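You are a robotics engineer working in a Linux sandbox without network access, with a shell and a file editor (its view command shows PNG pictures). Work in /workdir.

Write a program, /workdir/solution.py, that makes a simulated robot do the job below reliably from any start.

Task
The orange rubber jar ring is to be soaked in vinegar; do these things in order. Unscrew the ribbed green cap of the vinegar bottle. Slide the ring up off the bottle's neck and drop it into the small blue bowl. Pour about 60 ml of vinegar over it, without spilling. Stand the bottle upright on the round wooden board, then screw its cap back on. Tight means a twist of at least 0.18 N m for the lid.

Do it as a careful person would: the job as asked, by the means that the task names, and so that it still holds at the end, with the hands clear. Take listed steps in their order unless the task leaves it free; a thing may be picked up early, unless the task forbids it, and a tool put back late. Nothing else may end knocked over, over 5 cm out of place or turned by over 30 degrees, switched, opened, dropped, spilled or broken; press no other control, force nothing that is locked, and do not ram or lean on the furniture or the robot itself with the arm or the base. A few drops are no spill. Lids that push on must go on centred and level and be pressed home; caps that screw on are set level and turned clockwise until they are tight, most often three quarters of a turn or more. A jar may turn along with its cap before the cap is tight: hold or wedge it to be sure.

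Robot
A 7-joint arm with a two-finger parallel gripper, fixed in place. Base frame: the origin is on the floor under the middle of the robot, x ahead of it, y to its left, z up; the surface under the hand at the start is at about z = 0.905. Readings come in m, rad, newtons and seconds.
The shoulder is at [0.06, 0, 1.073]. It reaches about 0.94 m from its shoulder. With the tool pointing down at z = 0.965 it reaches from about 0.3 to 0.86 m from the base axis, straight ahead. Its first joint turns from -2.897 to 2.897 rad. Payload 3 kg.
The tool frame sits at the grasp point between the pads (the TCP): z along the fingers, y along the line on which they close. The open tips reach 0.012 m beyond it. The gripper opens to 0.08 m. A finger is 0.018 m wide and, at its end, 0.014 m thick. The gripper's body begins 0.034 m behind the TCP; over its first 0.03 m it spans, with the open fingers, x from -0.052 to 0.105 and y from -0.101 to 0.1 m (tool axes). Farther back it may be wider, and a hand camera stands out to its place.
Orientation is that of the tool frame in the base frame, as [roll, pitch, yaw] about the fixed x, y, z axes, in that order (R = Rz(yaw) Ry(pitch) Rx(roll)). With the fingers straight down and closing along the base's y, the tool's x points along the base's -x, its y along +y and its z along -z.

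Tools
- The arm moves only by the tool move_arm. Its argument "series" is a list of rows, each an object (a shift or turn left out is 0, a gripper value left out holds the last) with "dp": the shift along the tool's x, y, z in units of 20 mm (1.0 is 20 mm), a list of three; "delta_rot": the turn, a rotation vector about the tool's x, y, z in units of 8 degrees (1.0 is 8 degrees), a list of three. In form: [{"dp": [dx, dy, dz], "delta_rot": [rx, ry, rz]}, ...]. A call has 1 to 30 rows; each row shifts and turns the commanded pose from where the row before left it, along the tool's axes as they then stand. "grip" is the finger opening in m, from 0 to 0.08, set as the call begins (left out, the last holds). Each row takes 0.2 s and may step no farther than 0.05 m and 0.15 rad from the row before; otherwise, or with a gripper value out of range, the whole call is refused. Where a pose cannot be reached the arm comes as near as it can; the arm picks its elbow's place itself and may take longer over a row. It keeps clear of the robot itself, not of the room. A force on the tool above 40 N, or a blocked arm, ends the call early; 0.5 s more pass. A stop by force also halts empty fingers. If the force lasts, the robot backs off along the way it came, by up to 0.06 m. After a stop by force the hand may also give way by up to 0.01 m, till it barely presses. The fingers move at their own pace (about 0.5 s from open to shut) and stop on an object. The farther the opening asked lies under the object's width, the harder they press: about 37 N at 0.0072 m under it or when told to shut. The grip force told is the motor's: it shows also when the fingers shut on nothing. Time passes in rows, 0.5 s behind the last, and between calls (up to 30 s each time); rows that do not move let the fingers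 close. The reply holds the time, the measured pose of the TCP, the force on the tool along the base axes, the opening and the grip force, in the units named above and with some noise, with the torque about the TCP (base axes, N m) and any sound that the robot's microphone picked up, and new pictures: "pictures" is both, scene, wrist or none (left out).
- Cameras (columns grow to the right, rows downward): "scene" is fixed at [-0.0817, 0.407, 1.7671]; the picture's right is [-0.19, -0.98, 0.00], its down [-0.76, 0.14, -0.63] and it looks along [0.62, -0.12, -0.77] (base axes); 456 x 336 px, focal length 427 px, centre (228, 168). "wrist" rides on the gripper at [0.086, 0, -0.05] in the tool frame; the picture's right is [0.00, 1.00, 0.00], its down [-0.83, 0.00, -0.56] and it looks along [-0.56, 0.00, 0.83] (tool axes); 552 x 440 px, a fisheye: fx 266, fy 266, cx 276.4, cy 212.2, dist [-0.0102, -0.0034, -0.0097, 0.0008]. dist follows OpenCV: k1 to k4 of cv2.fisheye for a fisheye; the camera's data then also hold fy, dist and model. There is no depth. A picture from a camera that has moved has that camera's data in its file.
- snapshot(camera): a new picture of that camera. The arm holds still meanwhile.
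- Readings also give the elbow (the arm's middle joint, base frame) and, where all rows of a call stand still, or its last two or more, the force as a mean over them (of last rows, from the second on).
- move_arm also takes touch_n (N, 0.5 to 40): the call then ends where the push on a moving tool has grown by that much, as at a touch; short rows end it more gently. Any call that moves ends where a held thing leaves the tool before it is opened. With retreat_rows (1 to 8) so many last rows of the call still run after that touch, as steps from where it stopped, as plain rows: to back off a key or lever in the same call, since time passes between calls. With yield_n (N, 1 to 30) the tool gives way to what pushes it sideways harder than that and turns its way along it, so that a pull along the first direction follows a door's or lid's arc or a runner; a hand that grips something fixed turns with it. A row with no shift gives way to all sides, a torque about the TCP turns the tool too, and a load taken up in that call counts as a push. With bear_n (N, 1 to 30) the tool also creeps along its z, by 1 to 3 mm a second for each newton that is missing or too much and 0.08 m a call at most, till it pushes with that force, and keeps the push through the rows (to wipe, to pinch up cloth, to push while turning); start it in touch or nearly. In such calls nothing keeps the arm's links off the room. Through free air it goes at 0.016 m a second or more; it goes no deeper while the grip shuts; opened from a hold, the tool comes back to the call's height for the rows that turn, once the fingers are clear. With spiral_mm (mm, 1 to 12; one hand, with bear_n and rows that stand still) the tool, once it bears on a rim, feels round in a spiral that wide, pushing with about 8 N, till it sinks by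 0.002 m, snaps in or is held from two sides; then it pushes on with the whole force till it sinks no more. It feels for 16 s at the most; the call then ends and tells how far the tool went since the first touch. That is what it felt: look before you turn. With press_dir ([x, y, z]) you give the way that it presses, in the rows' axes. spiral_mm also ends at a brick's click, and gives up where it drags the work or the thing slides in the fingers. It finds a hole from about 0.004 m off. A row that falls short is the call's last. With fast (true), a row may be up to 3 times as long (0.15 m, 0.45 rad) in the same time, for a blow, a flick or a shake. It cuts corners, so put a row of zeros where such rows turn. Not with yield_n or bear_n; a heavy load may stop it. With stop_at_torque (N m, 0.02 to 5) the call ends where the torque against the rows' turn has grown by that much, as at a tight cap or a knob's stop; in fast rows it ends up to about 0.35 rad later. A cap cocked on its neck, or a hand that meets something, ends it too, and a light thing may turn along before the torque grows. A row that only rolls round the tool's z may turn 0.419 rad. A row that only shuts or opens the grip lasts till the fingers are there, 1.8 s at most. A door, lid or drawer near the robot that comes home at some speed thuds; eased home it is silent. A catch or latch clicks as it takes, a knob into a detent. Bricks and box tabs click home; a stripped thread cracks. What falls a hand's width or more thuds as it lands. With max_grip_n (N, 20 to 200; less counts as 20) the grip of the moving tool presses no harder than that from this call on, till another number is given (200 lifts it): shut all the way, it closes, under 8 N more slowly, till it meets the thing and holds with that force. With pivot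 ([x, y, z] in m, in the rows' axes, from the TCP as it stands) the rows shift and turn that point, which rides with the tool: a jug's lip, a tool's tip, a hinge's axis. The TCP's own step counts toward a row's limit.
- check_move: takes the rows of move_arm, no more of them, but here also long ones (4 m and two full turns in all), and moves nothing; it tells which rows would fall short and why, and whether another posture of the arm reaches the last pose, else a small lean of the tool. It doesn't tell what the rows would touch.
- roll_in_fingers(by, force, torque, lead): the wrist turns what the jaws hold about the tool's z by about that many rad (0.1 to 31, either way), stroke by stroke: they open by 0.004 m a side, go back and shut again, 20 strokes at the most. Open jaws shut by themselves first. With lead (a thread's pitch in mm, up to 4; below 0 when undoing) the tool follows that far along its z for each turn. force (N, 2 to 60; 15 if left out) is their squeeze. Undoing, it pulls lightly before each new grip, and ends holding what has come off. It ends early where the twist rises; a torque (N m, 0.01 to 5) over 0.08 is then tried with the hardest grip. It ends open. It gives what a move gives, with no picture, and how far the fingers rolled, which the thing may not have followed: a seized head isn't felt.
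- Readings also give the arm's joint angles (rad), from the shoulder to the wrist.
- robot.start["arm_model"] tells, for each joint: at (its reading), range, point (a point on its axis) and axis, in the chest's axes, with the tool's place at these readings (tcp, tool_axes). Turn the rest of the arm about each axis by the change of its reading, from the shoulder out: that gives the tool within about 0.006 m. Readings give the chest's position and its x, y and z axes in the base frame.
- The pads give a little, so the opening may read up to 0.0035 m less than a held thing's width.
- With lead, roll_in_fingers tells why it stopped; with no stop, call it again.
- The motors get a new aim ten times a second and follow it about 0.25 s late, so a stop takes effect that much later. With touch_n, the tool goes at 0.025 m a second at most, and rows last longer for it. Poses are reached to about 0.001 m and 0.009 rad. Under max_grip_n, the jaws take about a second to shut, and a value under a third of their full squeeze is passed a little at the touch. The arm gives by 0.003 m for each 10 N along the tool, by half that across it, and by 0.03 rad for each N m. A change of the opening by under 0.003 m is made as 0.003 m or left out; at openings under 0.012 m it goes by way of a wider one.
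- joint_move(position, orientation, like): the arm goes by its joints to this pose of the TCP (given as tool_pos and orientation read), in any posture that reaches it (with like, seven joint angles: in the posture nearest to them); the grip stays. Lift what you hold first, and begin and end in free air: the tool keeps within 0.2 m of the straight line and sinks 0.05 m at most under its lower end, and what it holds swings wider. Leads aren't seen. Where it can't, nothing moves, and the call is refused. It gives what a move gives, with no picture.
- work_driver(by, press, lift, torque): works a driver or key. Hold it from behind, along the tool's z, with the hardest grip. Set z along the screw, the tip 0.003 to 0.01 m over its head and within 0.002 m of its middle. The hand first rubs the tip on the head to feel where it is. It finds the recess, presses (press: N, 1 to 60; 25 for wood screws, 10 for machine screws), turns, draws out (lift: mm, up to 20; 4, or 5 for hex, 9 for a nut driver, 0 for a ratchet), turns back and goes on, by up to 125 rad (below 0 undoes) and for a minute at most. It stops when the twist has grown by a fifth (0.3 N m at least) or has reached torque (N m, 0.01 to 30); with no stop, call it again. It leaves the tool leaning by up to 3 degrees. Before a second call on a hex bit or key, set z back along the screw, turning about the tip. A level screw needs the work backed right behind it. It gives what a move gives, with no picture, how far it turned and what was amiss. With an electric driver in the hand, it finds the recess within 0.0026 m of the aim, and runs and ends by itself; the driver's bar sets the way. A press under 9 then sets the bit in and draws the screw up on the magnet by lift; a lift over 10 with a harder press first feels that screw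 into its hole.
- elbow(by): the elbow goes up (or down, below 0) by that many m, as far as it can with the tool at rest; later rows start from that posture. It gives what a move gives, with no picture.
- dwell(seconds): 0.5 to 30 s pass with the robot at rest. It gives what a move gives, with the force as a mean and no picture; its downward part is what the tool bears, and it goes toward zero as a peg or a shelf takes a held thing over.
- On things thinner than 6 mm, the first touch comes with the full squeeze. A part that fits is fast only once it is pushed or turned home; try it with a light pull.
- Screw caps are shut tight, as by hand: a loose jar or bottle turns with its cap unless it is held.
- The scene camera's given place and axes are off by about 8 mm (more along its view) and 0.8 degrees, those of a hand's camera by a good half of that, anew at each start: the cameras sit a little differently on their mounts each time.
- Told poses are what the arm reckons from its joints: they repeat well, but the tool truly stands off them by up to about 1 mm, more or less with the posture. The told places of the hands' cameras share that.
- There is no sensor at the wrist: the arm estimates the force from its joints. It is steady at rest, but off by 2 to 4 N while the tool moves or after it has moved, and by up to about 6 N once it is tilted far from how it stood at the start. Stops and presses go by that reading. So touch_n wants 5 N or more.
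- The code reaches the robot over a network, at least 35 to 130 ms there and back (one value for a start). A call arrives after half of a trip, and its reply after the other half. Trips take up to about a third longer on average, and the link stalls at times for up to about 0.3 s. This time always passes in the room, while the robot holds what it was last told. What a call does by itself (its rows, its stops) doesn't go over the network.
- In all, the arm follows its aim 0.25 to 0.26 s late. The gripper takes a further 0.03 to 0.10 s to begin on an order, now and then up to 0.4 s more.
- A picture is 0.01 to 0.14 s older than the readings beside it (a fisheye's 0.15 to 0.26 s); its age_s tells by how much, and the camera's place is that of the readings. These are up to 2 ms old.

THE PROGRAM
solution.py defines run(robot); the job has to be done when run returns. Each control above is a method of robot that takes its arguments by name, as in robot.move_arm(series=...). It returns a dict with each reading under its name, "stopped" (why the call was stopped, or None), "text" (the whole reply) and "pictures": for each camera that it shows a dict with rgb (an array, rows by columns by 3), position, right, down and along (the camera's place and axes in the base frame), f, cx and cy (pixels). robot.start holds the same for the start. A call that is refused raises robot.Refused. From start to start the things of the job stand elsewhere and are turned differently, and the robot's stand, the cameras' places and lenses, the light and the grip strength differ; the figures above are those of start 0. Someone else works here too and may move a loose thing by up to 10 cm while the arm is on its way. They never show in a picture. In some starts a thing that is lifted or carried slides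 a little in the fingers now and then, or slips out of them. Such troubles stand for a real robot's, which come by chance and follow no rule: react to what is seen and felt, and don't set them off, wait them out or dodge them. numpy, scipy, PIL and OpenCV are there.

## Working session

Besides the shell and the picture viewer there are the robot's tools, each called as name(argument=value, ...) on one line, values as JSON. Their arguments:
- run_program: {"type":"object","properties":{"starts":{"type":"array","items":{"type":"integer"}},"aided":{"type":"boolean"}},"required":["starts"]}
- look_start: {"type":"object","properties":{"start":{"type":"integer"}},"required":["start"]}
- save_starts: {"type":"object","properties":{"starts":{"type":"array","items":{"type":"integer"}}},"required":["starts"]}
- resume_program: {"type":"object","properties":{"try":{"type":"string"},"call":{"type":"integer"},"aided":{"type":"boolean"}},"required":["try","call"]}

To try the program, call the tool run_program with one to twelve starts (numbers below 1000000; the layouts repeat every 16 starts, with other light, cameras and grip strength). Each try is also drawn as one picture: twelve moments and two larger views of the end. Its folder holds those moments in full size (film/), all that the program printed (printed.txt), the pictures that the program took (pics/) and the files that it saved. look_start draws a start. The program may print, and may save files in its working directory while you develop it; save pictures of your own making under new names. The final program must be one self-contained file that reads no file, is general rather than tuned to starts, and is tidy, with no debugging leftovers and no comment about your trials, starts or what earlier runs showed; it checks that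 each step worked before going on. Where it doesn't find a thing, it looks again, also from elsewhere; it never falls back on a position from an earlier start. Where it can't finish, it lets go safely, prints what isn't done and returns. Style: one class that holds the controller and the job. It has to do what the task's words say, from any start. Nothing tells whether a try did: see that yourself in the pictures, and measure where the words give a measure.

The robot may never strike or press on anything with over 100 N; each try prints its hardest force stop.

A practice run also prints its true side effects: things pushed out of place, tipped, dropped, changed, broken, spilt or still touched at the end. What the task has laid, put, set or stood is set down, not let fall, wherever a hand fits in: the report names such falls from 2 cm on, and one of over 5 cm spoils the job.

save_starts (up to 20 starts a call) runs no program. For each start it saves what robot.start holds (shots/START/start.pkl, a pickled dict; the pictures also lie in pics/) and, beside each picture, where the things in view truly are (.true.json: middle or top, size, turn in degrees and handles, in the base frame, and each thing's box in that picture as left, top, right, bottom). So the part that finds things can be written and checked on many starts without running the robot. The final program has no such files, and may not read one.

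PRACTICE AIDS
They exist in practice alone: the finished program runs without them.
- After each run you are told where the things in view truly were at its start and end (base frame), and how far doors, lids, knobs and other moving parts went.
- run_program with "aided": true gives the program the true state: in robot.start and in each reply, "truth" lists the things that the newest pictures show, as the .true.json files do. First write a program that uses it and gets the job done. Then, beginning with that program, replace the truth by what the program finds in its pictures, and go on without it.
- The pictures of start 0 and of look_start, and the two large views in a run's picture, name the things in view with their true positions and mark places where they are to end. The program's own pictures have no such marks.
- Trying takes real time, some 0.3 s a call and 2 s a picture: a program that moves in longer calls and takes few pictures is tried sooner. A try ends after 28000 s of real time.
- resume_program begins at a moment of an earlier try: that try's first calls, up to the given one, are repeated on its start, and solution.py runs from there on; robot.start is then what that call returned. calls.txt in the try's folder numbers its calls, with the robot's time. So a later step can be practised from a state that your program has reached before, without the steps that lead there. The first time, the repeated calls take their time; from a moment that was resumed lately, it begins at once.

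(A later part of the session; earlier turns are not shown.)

View /tmp/a.png

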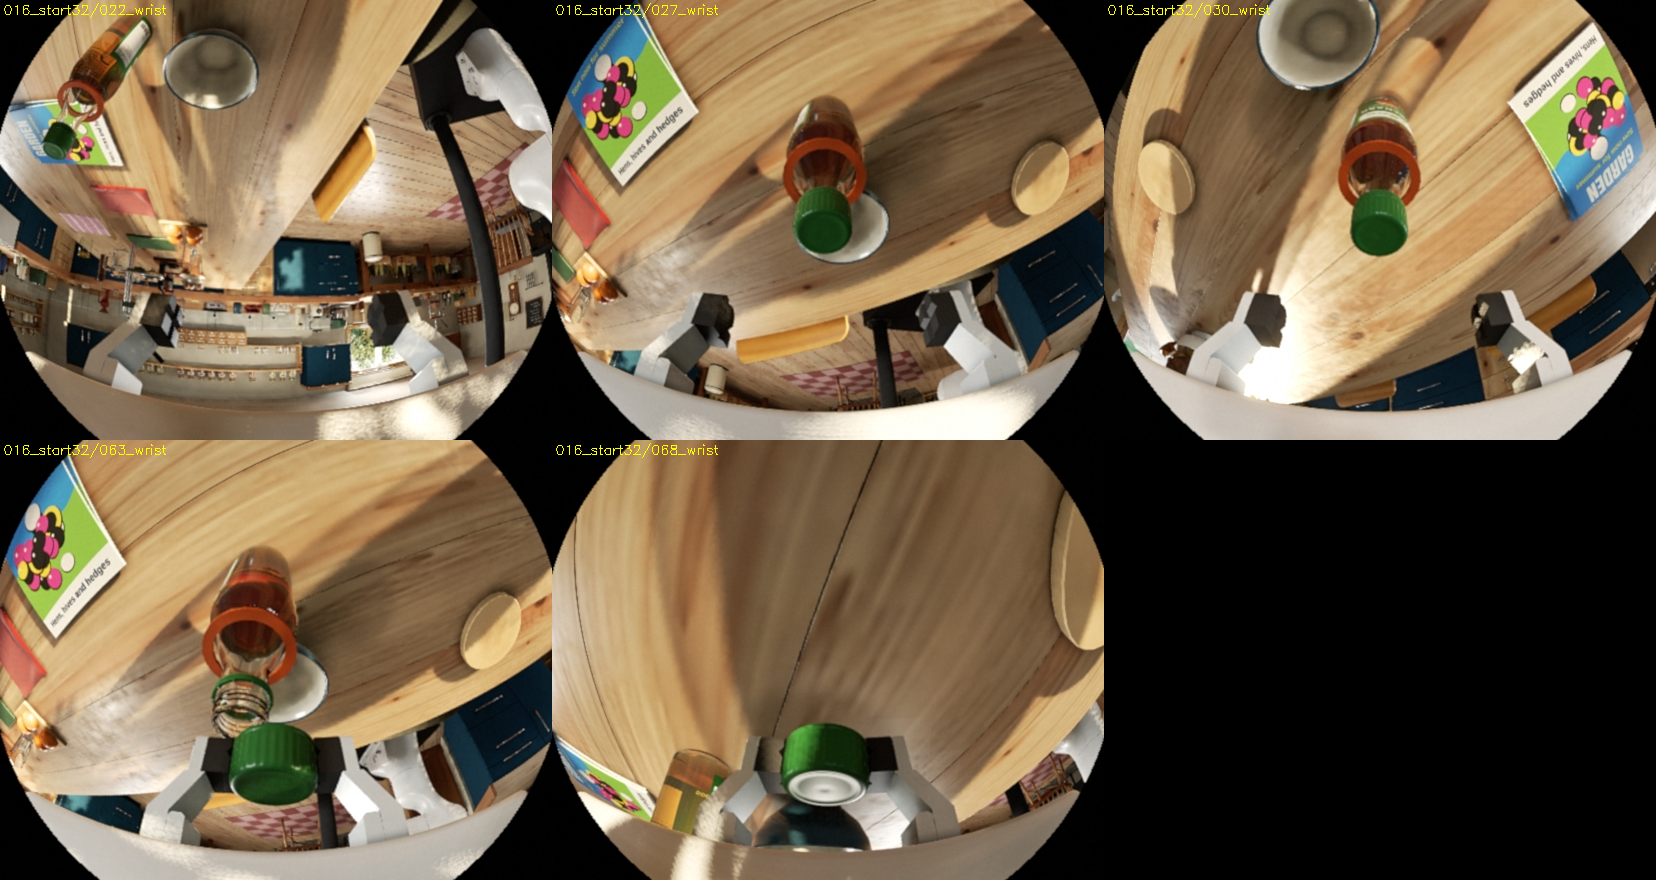

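View /workdir/runs/016_start32/film.png

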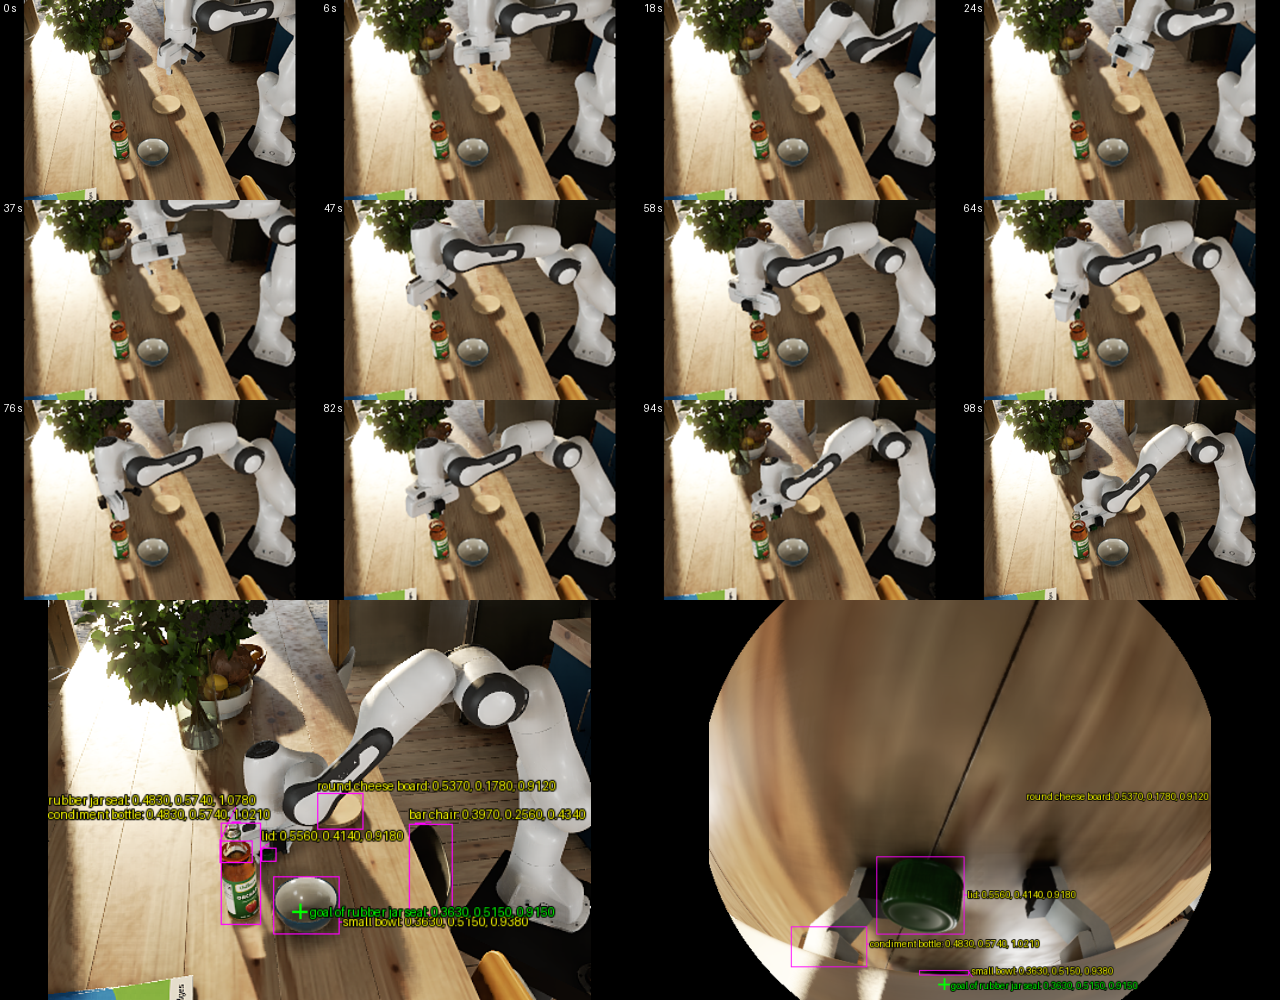

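```bash
cd /workdir; ls; ls src dev; wc -l src/*; cat dev/build.sh; cat src/a_head.py src/b_motion.py
```

```text
__pycache__
dev
old
pics
runs
shots
solution.py
src
start0
dev:
base.py
build.sh
cal.pkl
cam.py
data.py
e1.py
e10.py
e2.py
e3.py
e4.py
e5.py
e6.py
e7.py
e8.py
e9.py
fake.py
kin.py
last.sh
mk_world.py
mont.py
show.sh
t_band0.py
t_band1.py
t_cal.py
t_cal2.py
t_cal3.py
t_cap.py
t_dbg.py
t_det.py
t_lay.py
t_plan.py
t_reach.py
t_tall.py
vis.py
world.pkl

src:
a_head.py
b_motion.py
c_plan.py
d1_camera.py
d2_things.py
d3_find.py
e_job.py
f_tail.py
z_dev.py
  130 src/a_head.py
   87 src/b_motion.py
  157 src/c_plan.py
  144 src/d1_camera.py
   66 src/d2_things.py
  108 src/d3_find.py
  394 src/e_job.py
    3 src/f_tail.py
   95 src/z_dev.py
 1184 total
#!/bin/bash
# build.sh [extra]   (env ASSIST=1 lets the truth stand in where vision fails)
cd /workdir/src
{ cat a_head.py b_motion.py c_plan.py d[0-9]_*.py e_job.py f_tail.py; echo "ASSIST=${ASSIST:-0}"; echo "STEPS='survey search recover let_go unscrew park_cap slide_ring_off pick_ring drop_ring take_bottle pour stand_bottle fetch_cap recap'.split()"; cat $1 z_dev.py; } > ../solution.py
python3 -m py_compile ../solution.py
"""Soaks a jar ring in vinegar.

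The robot unscrews the bottle's cap, slides the ring off the neck into the bowl, pours 60 ml over it,
stands the bottle on the board and screws the cap back on. Lengths are in metres, angles in radians.
"""
import itertools

import cv2
import numpy as np
from scipy.optimize import least_squares
from scipy.spatial import cKDTree
from scipy.spatial.transform import Rotation

UP = np.array([0.0, 0.0, 1.0])
DEG = np.pi / 180

# The things of the job. Heights count from what the thing stands on.
TABLE_GUESS = 0.905
BOTTLE_R, BOTTLE_H, SHOULDER_H = 0.033, 0.233, 0.175
BAND_R, BAND_SEAT = 0.0152, 0.212       # the green band that stays on the neck
CAP_R, CAP_H, CAP_SEAT = 0.016, 0.018, 0.218
RING_R, RING_HOLE_R, RING_SEAT = 0.030, 0.023, 0.1725
BOWL_R, BOWL_H = 0.065, 0.066
BOARD_R, BOARD_H = 0.075, 0.014

# The hand as spheres in the tool frame: x, y, z, radius.
FINGER_SPHERES = [(0, y, z, 0.012) for y in (-0.047, 0.047) for z in (0.0, -0.02)]
HAND_SPHERES = [(0, y, -0.068, 0.035) for y in (-0.068, -0.025, 0.025, 0.068)] + [
    (0.045, 0, -0.07, 0.033), (0.083, 0, -0.062, 0.027), (0, 0, -0.13, 0.055), (0, 0, -0.19, 0.055),
    (0, 0, -0.25, 0.055)]

# Round parts: the tint that shows them, the slope of a faint edge, and whether the tint rises outward at each radius.
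GREEN, BLUE, LIGHT = 0, 1, 2
CIRCLES = {
    'ring': (GREEN, 25.0, {RING_R: 1, RING_HOLE_R: -1}),
    'band': (GREEN, 40.0, {0.0165: -1, 0.013: 1}),
    'bowl': (BLUE, 12.0, {BOWL_R + 0.001: -1}),
    'board': (LIGHT, 10.0, {BOARD_R: -1}),
}

ENOUGH = {'cap': 0.5, 'ring': 0.25, 'band': 0.36, 'bowl': 0.42, 'board': 0.3}   # the least fit that counts as seen

GRASP_H = 0.115         # where the fingers take the bottle's body
GRASP_BACK = 0.003      # how far short of the bottle's axis they stay
THREAD_RISE = 0.003     # how far the cap rises on its thread
LEANS = ((0, 0, 200), (10, 180, 140), (18, 180, 130), (18, 180, 100), (30, 0, 100), (38, 0, 100), (38, 0, 80),
         (45, 0, 80), (45, 0, 60), (45, 0, 45))     # ways to hold the cap: tilt, roll and stroke in degrees
LEAST_WIDTH = {'cap': 0.014, 'bottle': 0.05}
WANTED_ML = 60.0
FIRST_TIP = 66 * DEG    # nothing flows before this
NEWTON_PER_ML = 0.0099


def turn(vector):
    """The rotation matrix of a rotation vector."""
    return Rotation.from_rotvec(vector).as_matrix()


def unturn(matrix):
    """The rotation vector of a rotation matrix."""
    return Rotation.from_matrix(matrix).as_rotvec()


def way(heading):
    """The level unit vector with this heading."""
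    return np.array([np.cos(heading), np.sin(heading), 0.0])


def attitude(heading, tilt, roll=0.0):
    """Tool axes whose z leans by tilt from straight down toward heading; at roll 0 the camera is on top."""
    z = way(heading) * np.sin(tilt) - UP * np.cos(tilt)
    x = way(heading) * np.cos(tilt) + UP * np.sin(tilt)
    return np.column_stack([x, np.cross(z, x), z]) @ turn([0, 0, roll])


def roll_pitch_yaw(matrix):
    """Angles about the fixed axes, well defined also for a level tool."""
    yaw = np.arctan2(matrix[1, 0], matrix[0, 0]) if np.hypot(matrix[0, 0], matrix[1, 0]) > 1e-6 else 0.0
    rest = turn([0, 0, -yaw]) @ matrix
    return [float(np.arctan2(-rest[1, 2], rest[1, 1])), float(np.arctan2(-rest[2, 0], rest[0, 0])), float(yaw)]


def between(start, end, step, swing):
    """The poses after start on the straight way to end, at most step and swing apart."""
    (p0, r0), (p1, r1) = start, end
    spin = unturn(r0.T @ r1)
    count = max(1, int(np.ceil(max(np.linalg.norm(p1 - p0) / step, np.linalg.norm(spin) / swing) - 1e-9)))
    return [(p0 + (p1 - p0) * k / count, r0 @ turn(spin * k / count)) for k in range(1, count + 1)]


def at(place, height):
    """The point at this height over a place."""
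    return np.array([place[0], place[1], height])


def level_grid(middle, reach, cell):
    """A square of points round middle, x growing with the rows and y with the columns."""
    steps = np.arange(-round(reach / cell), round(reach / cell) + 1) * cell
    return middle + np.stack(np.meshgrid(steps, steps, [0.0], indexing='ij'), -1)[:, :, 0]


def level_hit(origins, rays, height):
    """Where rays meet the level plane at this height."""
    return origins + rays * ((height - origins[..., 2]) / rays[..., 2])[..., None]


def ramp(values, zero, one):
    return np.clip((values - zero) / (one - zero), 0, 1)


def blur(image, sigma):
    return cv2.GaussianBlur(image, (0, 0), sigma)


def apart(a, b):
    """The level distance between two places."""
    return float(np.hypot(a[0] - b[0], a[1] - b[1]))


def shifted(lines, count):
    """Each line's values so many places farther out."""
    return lines[:, np.clip(np.arange(lines.shape[1]) + count, 0, lines.shape[1] - 1)]


def green_edge(colours, tints, cell):
    """Along each line, how much like the outer edge of something green each place is."""
    step, gap = max(1, round(0.0004 / cell)), max(1, round(0.0013 / cell))
    change = np.linalg.norm(shifted(colours, step) - shifted(colours, -step), axis=2)
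    change *= np.clip((shifted(tints[..., 0], -gap) - shifted(tints[..., 0], gap) - 0.1) / 0.25, 0, 1)
    return change / np.maximum(change.max(1, keepdims=True), 10)


class Job:
    """The controller and the job. A step that goes wrong raises RuntimeError and is taken up again."""

    def __init__(self, robot):
        self.robot = robot
        self.load_arm(robot.start)
        self.note(robot.start)
        self.aim = (self.p, self.r)     # the pose last commanded
        self.table = TABLE_GUESS
        self.mount = np.zeros(6)        # how far the wrist camera sits off its told pose
        self.wood = {}                  # the tints of wood, for each camera
        self.place = {}                 # where the foot of each thing was last seen
        self.bare = np.empty((0, 3))    # places on the bare table
        self.tall = None                # places where other things rise high over it
        self.worn = ['cap', 'ring']     # what the bottle has on
        self.held = None
        self.lean = None                # how the hand takes the cap: tilt, roll, stroke
        self.poured = 0.0
        self.tip = FIRST_TIP            # how far the bottle has been tipped

    # ------------------------------------------------------------------ moving

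    def note(self, reply):
        self.reply = reply
        self.p = np.array(reply['tool_pos'])
        self.r = Rotation.from_euler('xyz', reply['orientation']).as_matrix()
        self.q = np.array(reply['joint angles'])
        self.width = reply['grip_width']
        return reply

    def follow(self, poses, **options):
        """Runs the tool through these poses, a row for each, and tells whether it got to the last one."""
        for first in range(0, len(poses), 30):
            rows = []
            for p, r in poses[first:first + 30]:
                rows.append({'dp': (self.aim[1].T @ (p - self.aim[0]) / 0.02).tolist(),
                             'delta_rot': (unturn(self.aim[1].T @ r) / (8 * DEG)).tolist()})
                self.aim = (p, r)
            reply = self.note(self.robot.move_arm(series=rows, **options))
            stop = reply['stopped'] or ('out of reach' if 'out of reach' in reply['text'] else '')
            if stop:
                touched = 'as much as was asked' in stop
                self.aim = (self.p, self.aim[1] if touched else self.r)
                if touched or (self.held == 'ring' and 'left the tool' in stop):
                    return False
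                raise RuntimeError(f'the arm was stopped: {stop}')
            if self.held in LEAST_WIDTH and self.width < LEAST_WIDTH[self.held]:
                raise RuntimeError(f'the {self.held} left the fingers')
        return True

    def go(self, *poses, step=0.04, swing=0.14, **options):
        """Goes through poses that may lie far apart, on straight lines."""
        return self.follow([pose for a, b in zip((self.aim, *poses), poses) for pose in between(a, b, step, swing)],
                           **options)

    def shift(self, vector, **options):
        return self.go((self.aim[0] + vector, self.aim[1]), **options)

    def go_exactly(self, pose):
        """Goes to a pose in free air and takes up what the arm is left short of it."""
        self.go(pose, step=0.02)
        if np.linalg.norm(self.p - pose[0]) > 0.0006:
            self.aim = (self.p, self.aim[1])
            self.go(pose, step=0.02)

    def grip(self, opening):
        self.follow([self.aim], grip=opening)
        return self.width

    def travel(self, paths, meant=()):
        """Goes to the first pose of the best of these paths and gives its index, or None if none will do."""
        chosen = self.choose(paths, meant)
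        if chosen is None:
            return None
        index, route = chosen
        ps, rs, _, _ = self.forward(route)
        ps[-1], rs[-1] = paths[index][0]
        for q, p, r in zip(route, ps, rs):
            self.note(self.robot.joint_move(position=p.tolist(), orientation=roll_pitch_yaw(r), like=q.tolist()))
            self.aim = (p, r)
            if self.reply['stopped']:
                self.aim = (self.p, self.r)
                raise RuntimeError(f'the arm was stopped: {self.reply["stopped"]}')
        return index
```

```bash
cd /workdir; cat src/c_plan.py src/d1_camera.py
```

```text
    # ------------------------------------------------------------------ kinematics and planning

    def load_arm(self, start):
        model, chest = start['arm_model'], np.array(start['chest position'])
        self.rest = np.array(model['at'])
        self.limits = np.array(model['range']).T
        self.pivots = np.array(model['point']) + chest
        self.axes = np.array(model['axis']) / np.linalg.norm(model['axis'], axis=1)[:, None]
        self.rest_p = np.array(model['tcp']) + chest
        self.rest_r = turn(unturn(np.array(model['tool_axes']).T))
        self.shoulder = self.pivots[1]

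    def bearing(self, place):
        return np.arctan2(place[1] - self.shoulder[1], place[0] - self.shoulder[0])

    def forward(self, q):
        """Tool positions, tool axes, joint points and joint axes for a stack of postures."""
        rot, shift = np.tile(np.eye(3), (len(q), 1, 1)), np.zeros((len(q), 3))
        points, axes = np.empty((len(q), 7, 3)), np.empty((len(q), 7, 3))
        for i in range(7):
            points[:, i], axes[:, i] = rot @ self.pivots[i] + shift, rot @ self.axes[i]
            cross = np.cross(np.eye(3), self.axes[i])
            angle = (q[:, i] - self.rest[i])[:, None, None]
            rot = rot @ (np.eye(3) + np.sin(angle) * cross + (1 - np.cos(angle)) * (cross @ cross))
            shift = points[:, i] - rot @ self.pivots[i]
        return rot @ self.rest_p + shift, rot @ self.rest_r, points, axes

    def solve(self, q, p, r, rounds):
        """Least-change inverse kinematics for a stack of poses: postures, errors left and dexterity."""
        for k in range(rounds + 1):
            now_p, now_r, points, axes = self.forward(q)
            error = np.concatenate([p - now_p, 0.3 * unturn(r @ now_r.transpose(0, 2, 1))], 1)
            jacobian = np.concatenate([np.cross(axes, now_p[:, None] - points), 0.3 * axes], 2)
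            square = jacobian.transpose(0, 2, 1) @ jacobian
            if k < rounds:
                change = (jacobian @ np.linalg.solve(square + 1e-4 * np.eye(6), error[..., None]))[..., 0]
                change *= np.minimum(1, 0.5 / (np.abs(change).max(1, keepdims=True) + 1e-9))
                q = np.clip(q + change, *self.limits)
        return q, np.linalg.norm(error, axis=1), np.sqrt(np.abs(np.linalg.eigvalsh(square)[:, 0]))

    def obstacles(self):
        """What stands on the table, as named upright cylinders: place, radius, top."""
        shapes = {'bottle': [(BOTTLE_R, SHOULDER_H), (CAP_R, CAP_SEAT + CAP_H)], 'bowl': [(BOWL_R, BOWL_H)],
                  'board': [(BOARD_R, BOARD_H)], 'cap': [(CAP_R, CAP_H)], 'ring': []}
        return [(name, place, radius, place[2] + height) for name, place in self.place.items() if name != self.held
                for radius, height in shapes[name]]

    def held_spheres(self):
        if self.held == 'bottle':
            return ([(h - GRASP_H, 0, GRASP_BACK, BOTTLE_R) for h in (0.03, 0.07, 0.11, 0.14)]
                    + [(h - GRASP_H, 0, GRASP_BACK, 0.02) for h in (0.18, 0.22)])
        return {'cap': [(0, 0, 0.004, 0.02)], 'ring': [(0, 0, 0, 0.038)]}.get(self.held, [])

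    def clearance(self, q, meant=()):
        """The least gap of arm, hand and held thing for a stack of postures.

        The hand may come close to what is named in meant; the arm never may.
        """
        p, r, points, axes = self.forward(q)
        tips = np.array(FINGER_SPHERES + self.held_spheres())
        hand = np.vstack([tips, HAND_SPHERES])
        elbow, wrist = points[:, 3], points[:, 4]
        arm = np.stack([elbow, (elbow + wrist) / 2, wrist + 0.05 * axes[:, 5], wrist - 0.05 * axes[:, 5]], 1)
        centres = np.concatenate([p[:, None] + hand[:, :3] @ r.transpose(0, 2, 1), arm], 1)
        radii = np.concatenate([hand[:, 3], [0.09, 0.075, 0.068, 0.068]])
        gaps = centres[..., 2] - radii - self.table
        if 'table' in meant:
            gaps[:, :len(tips)] = 1.0
        for name, place, radius, top in self.obstacles():
            side = np.linalg.norm(centres[..., :2] - place[:2], axis=-1) - radius
            gap = np.hypot(np.maximum(side, 0), np.maximum(centres[..., 2] - top, 0)) - radii
            if name in meant:
                gap[:, :len(tips) + 6] = 1.0
            gaps = np.minimum(gaps, gap)
        if self.tall is not None:
            # Stereo places these less surely, so they make a way dear long before they bar it.
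            gap = self.tall.query(centres)[0] - radii - 0.015
            gaps = np.minimum(gaps, 0.012 + np.maximum(0.5 * gap, 0.1 * gap))
        return gaps.min(1)

    def seeds(self, place):
        bearing = self.bearing(place)
        return np.array([self.q] + [[bearing - 0.5 * swivel, 0.4, swivel, 1.6, forearm, 1.4, hand]
                                    for swivel in (-0.8, 0.0, 0.8) for forearm in (-1.4, 0.0, 1.4)
                                    for hand in (-2.6, -0.8, 1.0)])

    def rate(self, paths, meant=()):
        """Ranks the ways to run through any of these equally long lists of poses.

        Gives (cost, index of the path, first posture, last posture), cheapest first.
        """
        seeds = self.seeds(paths[0][0][0])
        ps = np.array([[p for p, _ in path] for path in paths])
        rs = np.array([[r for _, r in path] for path in paths])
        index = np.repeat(np.arange(len(paths)), len(seeds))
        first, error, _ = self.solve(np.tile(seeds, (len(paths), 1)), ps[index, 0], rs[index, 0], 16)
        keep = error < 1e-3
        first, index = first[keep], index[keep]
        q, cost = first, np.zeros(len(first))
        for k in range(ps.shape[1]):
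            if not len(q):
                return []
            q, error, dexterity = self.solve(q, ps[index, k], rs[index, k], 3)
            room = np.minimum(q - self.limits[0], self.limits[1] - q)
            room[:, 3] = np.minimum(room[:, 3], q[:, 3] - 0.5)
            gap = self.clearance(q, meant)
            elbow = self.forward(q)[2][:, 3, 2] - self.shoulder[2]
            cost = np.maximum(cost, 2 * np.exp(-room / 0.15).sum(1) + 3 * np.exp(-np.maximum(gap, 0) / 0.02)
                              + 0.04 / (dexterity + 1e-3) + 0.5 * np.exp(-elbow / 0.1) + 3 * np.maximum(0, -0.3 - q[:, 1]))
            keep = (error < 1e-3) & (room.min(1) > 0.08) & (gap > 0.008) & (q[:, 1] > -0.75) & (elbow > 0.05)
            q, first, index, cost = q[keep], first[keep], index[keep], cost[keep]
        return [(cost[i], index[i], first[i], q[i]) for i in np.argsort(cost)]

    def raised(self, q, rise):
        """The posture near q that holds the tool so much higher and a little nearer."""
        p, r, _, _ = self.forward(q[None])
        return self.solve(q[None], p + rise * (UP - 0.3 * way(self.bearing(p[0]))), r, 8)[0][0]

    def leg(self, start, goal, least_gap):
        """The stops of a clear move by the joints from start to goal, or None."""
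        line = np.linspace(start, goal, 25)
        ps, rs, _, _ = self.forward(line)
        if self.clearance(line).min() < least_gap or (self.held == 'bottle' and rs[:, 2, 0].min() < np.cos(20 * DEG)):
            return None
        for stops in ([24], [12, 24], [6, 12, 18, 24]):
            parts = [ps[a:b + 1] for a, b in zip([0] + stops, stops)]
            if all(np.linalg.norm(part - np.linspace(part[0], part[-1], len(part)), axis=1).max() < 0.15
                   and part[:, 2].min() > min(part[0, 2], part[-1, 2]) - 0.035 for part in parts):
                return list(line[stops])
        return None

    def route(self, start, goal):
        """Postures that lead from start to goal clear of everything, going higher where they must, or None."""
        least_gap = min(0.03, self.clearance(np.array([start, goal])).min() - 0.003)
        for rises in ({}, {0.5: 0.1}, {0: 0.2}, {1: 0.2}, {0.5: 0.22}, {0: 0.2, 1: 0.2},
                      {0: 0.2, 0.5: 0.3, 1: 0.2}):
            vias = [self.raised(start + share * (goal - start), rise) for share, rise in rises.items()]
            legs = [self.leg(a, b, least_gap) for a, b in zip([start] + vias, vias + [goal])]
            if all(legs):
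                return np.array(sum(legs, []))
        return None

    def choose(self, paths, meant=()):
        """The best path that the arm can get to from where it is: its index and the route, or None.

        With the open bottle in the hand the forearm cannot roll over to the other side.
        """
        reluctance = 0.3 if self.held == 'bottle' else 0.1
        ranked = [(cost + reluctance * np.abs(first - self.q).max(), index, first)
                  for cost, index, first, _ in self.rate(paths, meant)
                  if self.held != 'bottle' or first[4] * self.q[4] > 0]
        for _, index, first in sorted(ranked, key=lambda item: item[0])[:60]:
            route = self.route(self.q, first)
            if route is not None:
                return index, route
        return None


    # ------------------------------------------------------------------ cameras

    def look(self):
        """A new picture of the wrist camera, taken once the arm has settled."""
        self.follow([self.aim] * 2, pictures='wrist')
        return self.tagged(self.reply['pictures']['wrist'])

    def tagged(self, picture):
        """A wrist picture together with the hand's state, which tells what the hand hides in it."""
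        return dict(picture, hand=(self.p, self.r, self.width))

    def eye(self, picture, mount=None):
        """Where a picture's camera stands, and its axes as rows."""
        place, axes = np.array(picture['position']), np.array([picture['right'], picture['down'], picture['along']])
        if 'hand' not in picture:
            return place, axes
        mount = self.mount if mount is None else mount
        return place + mount[:3] @ axes, turn(mount[3:6]) @ axes

    def pixels(self, picture, points):
        """Where points show in a picture, and whether they are in view and not behind the hand."""
        place, axes = self.eye(picture)
        x, y, z = np.moveaxis((points - place) @ axes.T, -1, 0)
        if picture.get('model') == 'fisheye':
            off = np.hypot(x, y) + 1e-12
            angle = np.arctan2(off, z)
            scale = angle * np.polyval([*picture['dist'][::-1], 1], angle ** 2) / off
            seen = angle < 1.02
        else:
            scale, seen = 1 / np.maximum(z, 1e-3), z > 0
        u, v = picture['cx'] + picture['f'] * scale * x, picture['cy'] + picture.get('fy', picture['f']) * scale * y
        rows, columns = picture['rgb'].shape[:2]
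        seen &= (u > 1) & (u < columns - 2) & (v > 1) & (v < rows - 2)
        if 'hand' in picture:
            p, r, width = picture['hand']
            origin, ray = (place - p) @ r, (points - place) @ r
            share = -origin[0] / np.minimum(ray[..., 0], -1e-6)
            side, ahead = np.abs(origin[1] + share * ray[..., 1]) - width / 2, origin[2] + share * ray[..., 2]
            seen &= ~((share < 1.1) & ((ahead < -0.022) | ((ahead < 0.022) & (side > -0.006) & (side < 0.036))))
        return u.astype(np.float32), v.astype(np.float32), seen

    def sample(self, picture, points, image=None):
        """The colours (or the values of an image made from the picture) at a grid of points, and which are seen."""
        u, v, seen = self.pixels(picture, points)
        image = picture['rgb'].astype(np.float32) if image is None else image
        return cv2.remap(image, u, v, cv2.INTER_LINEAR, borderMode=cv2.BORDER_REPLICATE), seen

    def grain(self, picture, grid):
        """The fine pattern of what lies on a level grid, and where it is seen steeply enough."""
        grey, seen = self.sample(picture, grid, np.log(picture['rgb'].mean(2, dtype=np.float32) + 10))
        ray = grid - self.eye(picture)[0]
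        seen &= np.hypot(ray[..., 0], ray[..., 1]) < -1.3 * ray[..., 2]
        fine = blur(grey, 1.0) - blur(grey, 4.0)
        return fine / np.sqrt(blur(fine ** 2, 8.0) + 0.006 ** 2), seen

    def matches(self, pictures, middle, reach):
        """Patches of the table that two of the pictures share: their indices, the two places and the sharpness."""
        cell, half = 0.0016, 14
        grid = level_grid(at(middle, self.table), 0.36, cell)
        slack = int(reach / cell) + 1
        grains = [self.grain(picture, grid) for picture in pictures]
        inner = [cv2.erode(seen.astype(np.uint8), np.ones((2 * half + 3,) * 2), borderValue=0) for _, seen in grains]
        stations = range(half + slack, len(grid) - half - slack, 22)
        found = []
        for a, b in itertools.combinations(range(len(pictures)), 2):
            for i, j in itertools.product(stations, stations):
                if not (inner[a][i, j] and inner[b][i, j]):
                    continue
                patch = grains[a][0][i - half:i + half + 1, j - half:j + half + 1]
                wide = half + slack
                fit = cv2.matchTemplate(grains[b][0][i - wide:i + wide + 1, j - wide:j + wide + 1], patch,
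                                        cv2.TM_CCOEFF_NORMED)
                row, column = np.unravel_index(fit.argmax(), fit.shape)
                if fit[row, column] < 0.7 or not (0 < row < 2 * slack and 0 < column < 2 * slack):
                    continue
                n = fit[row - 1:row + 2, column - 1:column + 2].astype(float)
                skew = (n[0, 2] + n[2, 0] - n[0, 0] - n[2, 2]) / 4
                bend = np.array([[2 * n[1, 1] - n[0, 1] - n[2, 1], skew], [skew, 2 * n[1, 1] - n[1, 0] - n[1, 2]]])
                bend += 1e-3 * np.eye(2)
                if np.linalg.eigvalsh(bend)[0] > 1e-3:
                    rest = np.linalg.solve(bend, [n[2, 1] - n[0, 1], n[1, 2] - n[1, 0]]) / 2
                    shift = (np.array([row, column]) - slack + np.clip(rest, -1, 1)) * cell
                    found.append((a, b, grid[i, j], grid[i, j] + [*shift, 0], np.linalg.cholesky(bend / 0.2)))
        return found

    def calibrate(self, pictures, middle):
        """Finds how the wrist camera sits, and the table's height, by making the table's grain agree between views.

        Gives the places where it agrees, which are bare table, or None if they are too few.
        """
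        usual, spread = np.append(np.zeros(6), TABLE_GUESS), np.array([0.008] * 3 + [0.01] * 4)
        for reach, scales in ((0.035, (0.006, 0.003, 0.0015)), (0.008, (0.001, 0.0006, 0.0006))):
            found = self.matches(pictures, middle, reach)
            if len(found) < 60:
                return None
            a, b, first, second, sharpness = (np.array(column) for column in zip(*found))
            places, axes = (np.array(column) for column in zip(*map(self.eye, pictures)))
            sight = np.einsum('nij,nj->ni', axes[a], first - places[a])

            def misfit(x):
                """How far each patch, carried from its first view to its second, lands from where it was found."""
                new_places, new_axes = (np.array(column) for column in zip(*(self.eye(each, x) for each in pictures)))
                spot = level_hit(new_places[a], np.einsum('nij,ni->nj', new_axes[a], sight), x[6])
                ray = np.einsum('nij,nj->ni', (axes.transpose(0, 2, 1) @ new_axes)[b], spot - new_places[b])
                return np.einsum('nij,ni->nj', sharpness, (level_hit(places[b], ray, self.table) - second)[:, :2])

            x = np.append(self.mount, self.table)
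            for scale in scales:
                weight = 0.3 / np.hypot(scale, np.linalg.norm(misfit(x), axis=1, keepdims=True) ** 2 / scale)
                x = least_squares(lambda x: np.append(weight * misfit(x), (x - usual) / spread), x, x_scale=spread,
                                  max_nfev=3).x
            agree = np.linalg.norm(misfit(x), axis=1) < 0.001
            self.mount, self.table = x[:6], x[6]
        return first[agree] if agree.sum() >= 50 else None

    def tall_things(self, pictures):
        """Places where something rises high over the table, by stereo along a row of side-looking pictures."""
        greys = [np.log(picture['rgb'].mean(2, dtype=np.float32) + 10) for picture in pictures]
        nearness = np.arange(0.2, 5.0, 0.09)
        found = []
        for k in range(len(pictures) - 1):
            place = (self.eye(pictures[k])[0] + self.eye(pictures[k + 1])[0]) / 2
            along = self.eye(pictures[k])[1][2] + self.eye(pictures[k + 1])[1][2]
            rise, heading = np.meshgrid(np.arange(-0.6, 0.27, 0.005), np.arange(-0.6, 0.6, 0.005), indexing='ij')
            heading += np.arctan2(along[1], along[0])
            rays = np.dstack([np.cos(heading), np.sin(heading), rise])
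            fits = []
            for near in nearness:
                (a, seen_a), (b, seen_b) = (self.sample(pictures[i], place + rays / near, greys[i]) for i in (k, k + 1))
                a, b = np.gradient(a, axis=1), np.gradient(b, axis=1)
                fits.append(2 * blur(a * b * (seen_a & seen_b), 2.5) / (blur(a * a + b * b, 2.5) + 0.03 ** 2))
            fits = np.array(fits)
            best = fits.argmax(0)
            rival = np.where(np.abs(np.arange(len(nearness))[:, None, None] - best) > 3, fits, 0).max(0)
            found.append((place + rays / nearness[best][..., None])[(fits.max(0) > 0.7) & (fits.max(0) > rival + 0.25)])
        points = np.concatenate(found)
        points = points[(points[:, 2] > self.table + 0.12) & (np.linalg.norm(points - self.shoulder, axis=1) < 1.2)]
        cells, counts = np.unique(np.rint(points / 0.03), axis=0, return_counts=True)
        cells = cells[counts >= 12] * 0.03
        for place, radius in ((self.place['bottle'], 0.09), (pictures[0]['hand'][0], 0.25)):
            cells = cells[np.linalg.norm(cells[:, :2] - place[:2], axis=1) > radius]
        cells = cells[(np.linalg.norm(cells[:, None] - cells, axis=2) < 0.075).sum(1) >= 4]
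        return cKDTree(cells) if len(cells) else None
```

```bash
cd /workdir; cat src/d2_things.py src/d3_find.py
```

```text
    # ------------------------------------------------------------------ finding things

    def tints(self, picture):
        """How much greener than red, and how much bluer than the rest, each pixel is than the wood of the room."""
        if 'tints' not in picture:
            red, green, blue = np.moveaxis(picture['rgb'].astype(np.float32) + 12, -1, 0)
            tints = np.log(np.dstack([green / red, 2 * blue / (red + green), red + green + blue]))
            key = 'hand' in picture
            if key not in self.wood:
                woody = (red > 70) & (red < 255) & (tints[..., BLUE] < np.percentile(tints[red > 70, BLUE], 70))
                self.wood[key] = np.median(tints[woody], axis=0)
            picture['tints'] = tints - self.wood[key]
        return picture['tints']

    def evidence(self, part, picture, middle, reach, cell):
        """Level maps round middle: how well a part fits at each place, and what share of it would be seen there."""
        radius = max(CIRCLES[part][2]) if part in CIRCLES else CAP_R
        margin = round((radius + 0.018) / cell)
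        grid = level_grid(middle, (round(reach / cell) + margin) * cell, cell)
        tints, seen = self.sample(picture, grid, self.tints(picture))
        ray = grid - self.eye(picture)[0]
        seen &= np.hypot(ray[..., 0], ray[..., 1]) < -2.5 * ray[..., 2]
        offsets = level_grid(np.zeros(3), margin * cell, cell)
        distance = np.linalg.norm(offsets, axis=2) + 1e-9

        def mean(image, low, high, factor=1.0):
            zone = ramp(distance, low - cell, low) * ramp(distance, high + cell, high)
            total = cv2.filter2D(np.float32(image * seen), -1, np.float32(zone * factor / zone.sum()))
            return total[margin:-margin, margin:-margin]

        if part not in CIRCLES:
            green = ramp(tints[..., GREEN], 0.25, 0.5) * ramp(tints[..., BLUE], 0.6, 0.4)
            return mean(green, 0, 0.013) - mean(green, 0.026, 0.032), mean(1.0, 0, 0.013)
        channel, faint, edges = CIRCLES[part]
        slope = np.gradient(blur(tints[..., channel], 0.7), cell)
        size = np.sqrt(slope[0] ** 2 + slope[1] ** 2 + faint ** 2)
        fit = sum(sense * mean(slope[k] / size, r, r, offsets[..., k] / distance) for r, sense in edges.items()
                  for k in (0, 1)) / len(edges)
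        if part == 'board':
            # Wood on wood: its edge may run either way in the light, and its tint is the table's.
            slope, outward = (slope[0] + 1j * slope[1]) / size, (offsets[..., 0] + 1j * offsets[..., 1]) / distance
            fit = 0.3 * fit + 0.7 * sum(mean(take(slope ** 2), radius, radius, take(outward ** 2))
                                        for take in (np.real, np.imag))
            fit *= ramp(mean(tints[..., BLUE], 0.055, 0.07) - mean(tints[..., BLUE], 0.08, 0.09), 0.25, 0.08)
        return fit, mean(1.0, radius, radius)

    def outline(self, picture, place, radius, heights, strength, reach, slack):
        """Fits the outline of an upright cylinder near a place: its place, its radius and how much of it shows.

        strength rates the edges along lines that cross the outline outward.
        """
        outward = np.array([way(heading) for heading in np.linspace(0, 2 * np.pi, 60, endpoint=False)])
        facing = outward @ (self.eye(picture)[0] - place) > radius
        cell = reach / 14
        offsets = np.arange(-1.5 * reach - slack - 8 * cell, 1.5 * reach + slack + 8 * cell, cell)
        points = place + UP * np.where(facing, *heights)[:, None, None] + outward[:, None] * (radius + offsets)[:, None]
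        colours, seen = self.sample(picture, points)
        edges = strength(colours, self.sample(picture, points, self.tints(picture))[0], cell) * seen
        shifts = level_grid(np.zeros(3), reach, cell).reshape(-1, 3)
        growths = np.linspace(-slack, slack, 2 * int(slack / cell) + 1)
        index = np.rint(((shifts @ outward.T)[:, None] + growths[:, None] - offsets[0]) / cell).astype(int)
        score = edges[np.arange(len(outward)), index].mean(2)
        weight = np.maximum(score - 0.9 * score.max(), 1e-12)
        weight /= weight.sum()
        return place + weight.sum(1) @ shifts, radius + weight.sum(0) @ growths, score.max()

    def marks(self, name):
        """The parts by which a thing is known, and their heights over its foot."""
        if name == 'bottle':
            return {part: {'cap': CAP_SEAT + 0.008, 'ring': RING_SEAT, 'band': BAND_SEAT}[part]
                    for part in self.worn or ['band']}
        return {name: {'bowl': BOWL_H, 'board': BOARD_H, 'cap': 0.008, 'ring': 0.003}[name]}

    def spot(self, name, pictures, middle, reach):
        """Where near middle a thing fits the pictures best, and how well: 1 is enough."""
        cell = 0.001 if reach < 0.2 else 0.002
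        scores = []
        for part, height in self.marks(name).items():
            fit, seen = np.sum([self.evidence(part, picture, middle + UP * height, reach, cell)
                                for picture in pictures], axis=0)
            scores.append(fit / (seen + 0.25 * np.sqrt(len(pictures))) / ENOUGH[part])
        score, grid = np.mean(scores, axis=0), level_grid(middle, reach, cell)
        best = np.unravel_index(score.argmax(), score.shape)
        weight = np.maximum(score - 0.85 * score[best], 1e-12) * (np.linalg.norm(grid - grid[best], axis=2) < 0.008)
        return np.tensordot(weight, grid, 2) / weight.sum(), score[best]

    def see(self, name, picture):
        """Finds a thing again in a picture, at or near its last place, and tells whether it showed."""
        for reach in (0.015, 0.13):
            place, score = self.spot(name, [picture], self.place[name], reach)
            if score >= 1 and apart(place, self.place[name]) < reach - 0.005:
                self.place[name] = place
                return True
        return False

    def sight(self, name, picture):
        """The axis of the cap, or of the bare neck, from its outline: a place, and how surely each way is known."""
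        if name == 'cap' or 'cap' in self.worn:
            radius, heights = CAP_R, (0.0, CAP_H) if name == 'cap' else (BAND_SEAT + 0.0025, CAP_SEAT + CAP_H - 0.0015)
        else:
            radius, heights = BAND_R, (BAND_SEAT - 0.002, BAND_SEAT + 0.002)
        place = self.place[name]
        for reach in (0.008, 0.003):
            place, _, _ = self.outline(picture, place, radius, heights, green_edge, reach, 0.001)
        along = (place - self.eye(picture)[0])[:2]
        return place, np.eye(2) - 0.95 * np.outer(along, along) / (along @ along)

    def overlook(self, bearing, views):
        """Pictures from high over the table at this bearing, for each (tilt, side) of the views that can be reached."""
        hover = at(self.shoulder + 0.52 * way(bearing), self.table + 0.36)
        return [self.look() for tilt, side in views
                if self.travel([[(hover, attitude(bearing + side * DEG, tilt * DEG, np.pi))]]) is not None]

    def search(self, name):
        """Looks for a thing from several places, with both cameras."""
        last = at(self.place.get(name, self.shoulder + 0.6 * way(self.bearing(self.p))), self.table)
        for offset in (0.0, -0.5, 0.5):
            bearing = self.bearing(last) + offset
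            if self.held == 'bottle':
                hover = at(self.shoulder + 0.55 * way(bearing), self.table + 0.3)
                pictures = [self.look() for side in (-90, -45, 0, 45, 90)
                            if self.travel([[(hover, attitude(bearing + side * DEG, 90 * DEG))]]) is not None]
            else:
                pictures = self.overlook(bearing, [(0, 90), (0, 0), (0, -90)])
            pictures.append(self.robot.snapshot(camera='scene')['pictures']['scene'])
            place, score = max((self.spot(name, [picture], last, 0.45) for picture in pictures), key=lambda x: x[1])
            if score >= 1:
                self.place[name] = place
                return
        raise RuntimeError(f'the {name} is not to be seen')

    def survey(self):
        """Learns how the wrist camera sits, where the things stand, where the table is bare and what else is tall."""
        start, names = self.robot.start['pictures'], ('bottle', 'bowl', 'board')
        first = dict(start['wrist'], hand=(self.p, self.r, self.width))
        ahead = at(self.shoulder + 0.5 * way(self.bearing(self.p)), self.table)
        guesses = [self.spot(name, [start['scene']], ahead, 0.6) for name in names]
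        middle = np.mean([place for place, score in guesses if score >= 1] or [ahead], axis=0)
        for offset in (0.0, 0.3, -0.3):
            bearing = self.bearing(middle) + offset
            down = self.overlook(bearing, [(0, 90), (0, 0), (0, -90)])
            slanting = self.overlook(bearing, [(30, side) for side in range(-80, 101, 36)])
            middle = self.shoulder + 0.6 * way(bearing)
            bare = self.calibrate([first] + down + slanting, middle)
            if bare is not None:
                break
        else:
            raise RuntimeError('the table does not show clearly')
        for name in names:
            place, score = self.spot(name, down + slanting, at(middle, self.table), 0.55)
            if score >= 1:
                self.place[name] = place
            else:
                self.search(name)
        self.tall = self.tall_things(slanting)
        self.bare = self.wooden(bare, down + slanting)

    def wooden(self, places, pictures):
        """Those of these places on the table that have the tint of wood and lie amid others like them."""
        places = np.array([at(place, self.table) for place in np.unique(places.round(3), axis=0)])
        tints, seen = zip(*(self.sample(picture, places[None], self.tints(picture)) for picture in pictures))
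        off = np.abs(np.concatenate(tints)[..., :2]).max(2)
        places = places[np.ma.median(np.ma.array(off, mask=~np.concatenate(seen)), axis=0).filled(1.0) < 0.17]
        around = np.array([0.07 * way(heading) for heading in np.arange(8) * np.pi / 4])
        return places[cKDTree(places).query(places[:, None] + around)[0].max(1) < 0.04]

    def free_places(self):
        """Places on the bare table, best first: away from the things and well within reach."""
        def merit(place):
            gap = min(apart(place, other) - radius for _, other, radius, _ in self.obstacles())
            return min(gap, 0.15) - 0.5 * max(0.0, abs(apart(place, self.shoulder) - 0.57) - 0.08) - 0.05 * apart(
                place, self.p)
        return sorted(self.bare, key=merit, reverse=True)[:30]
```

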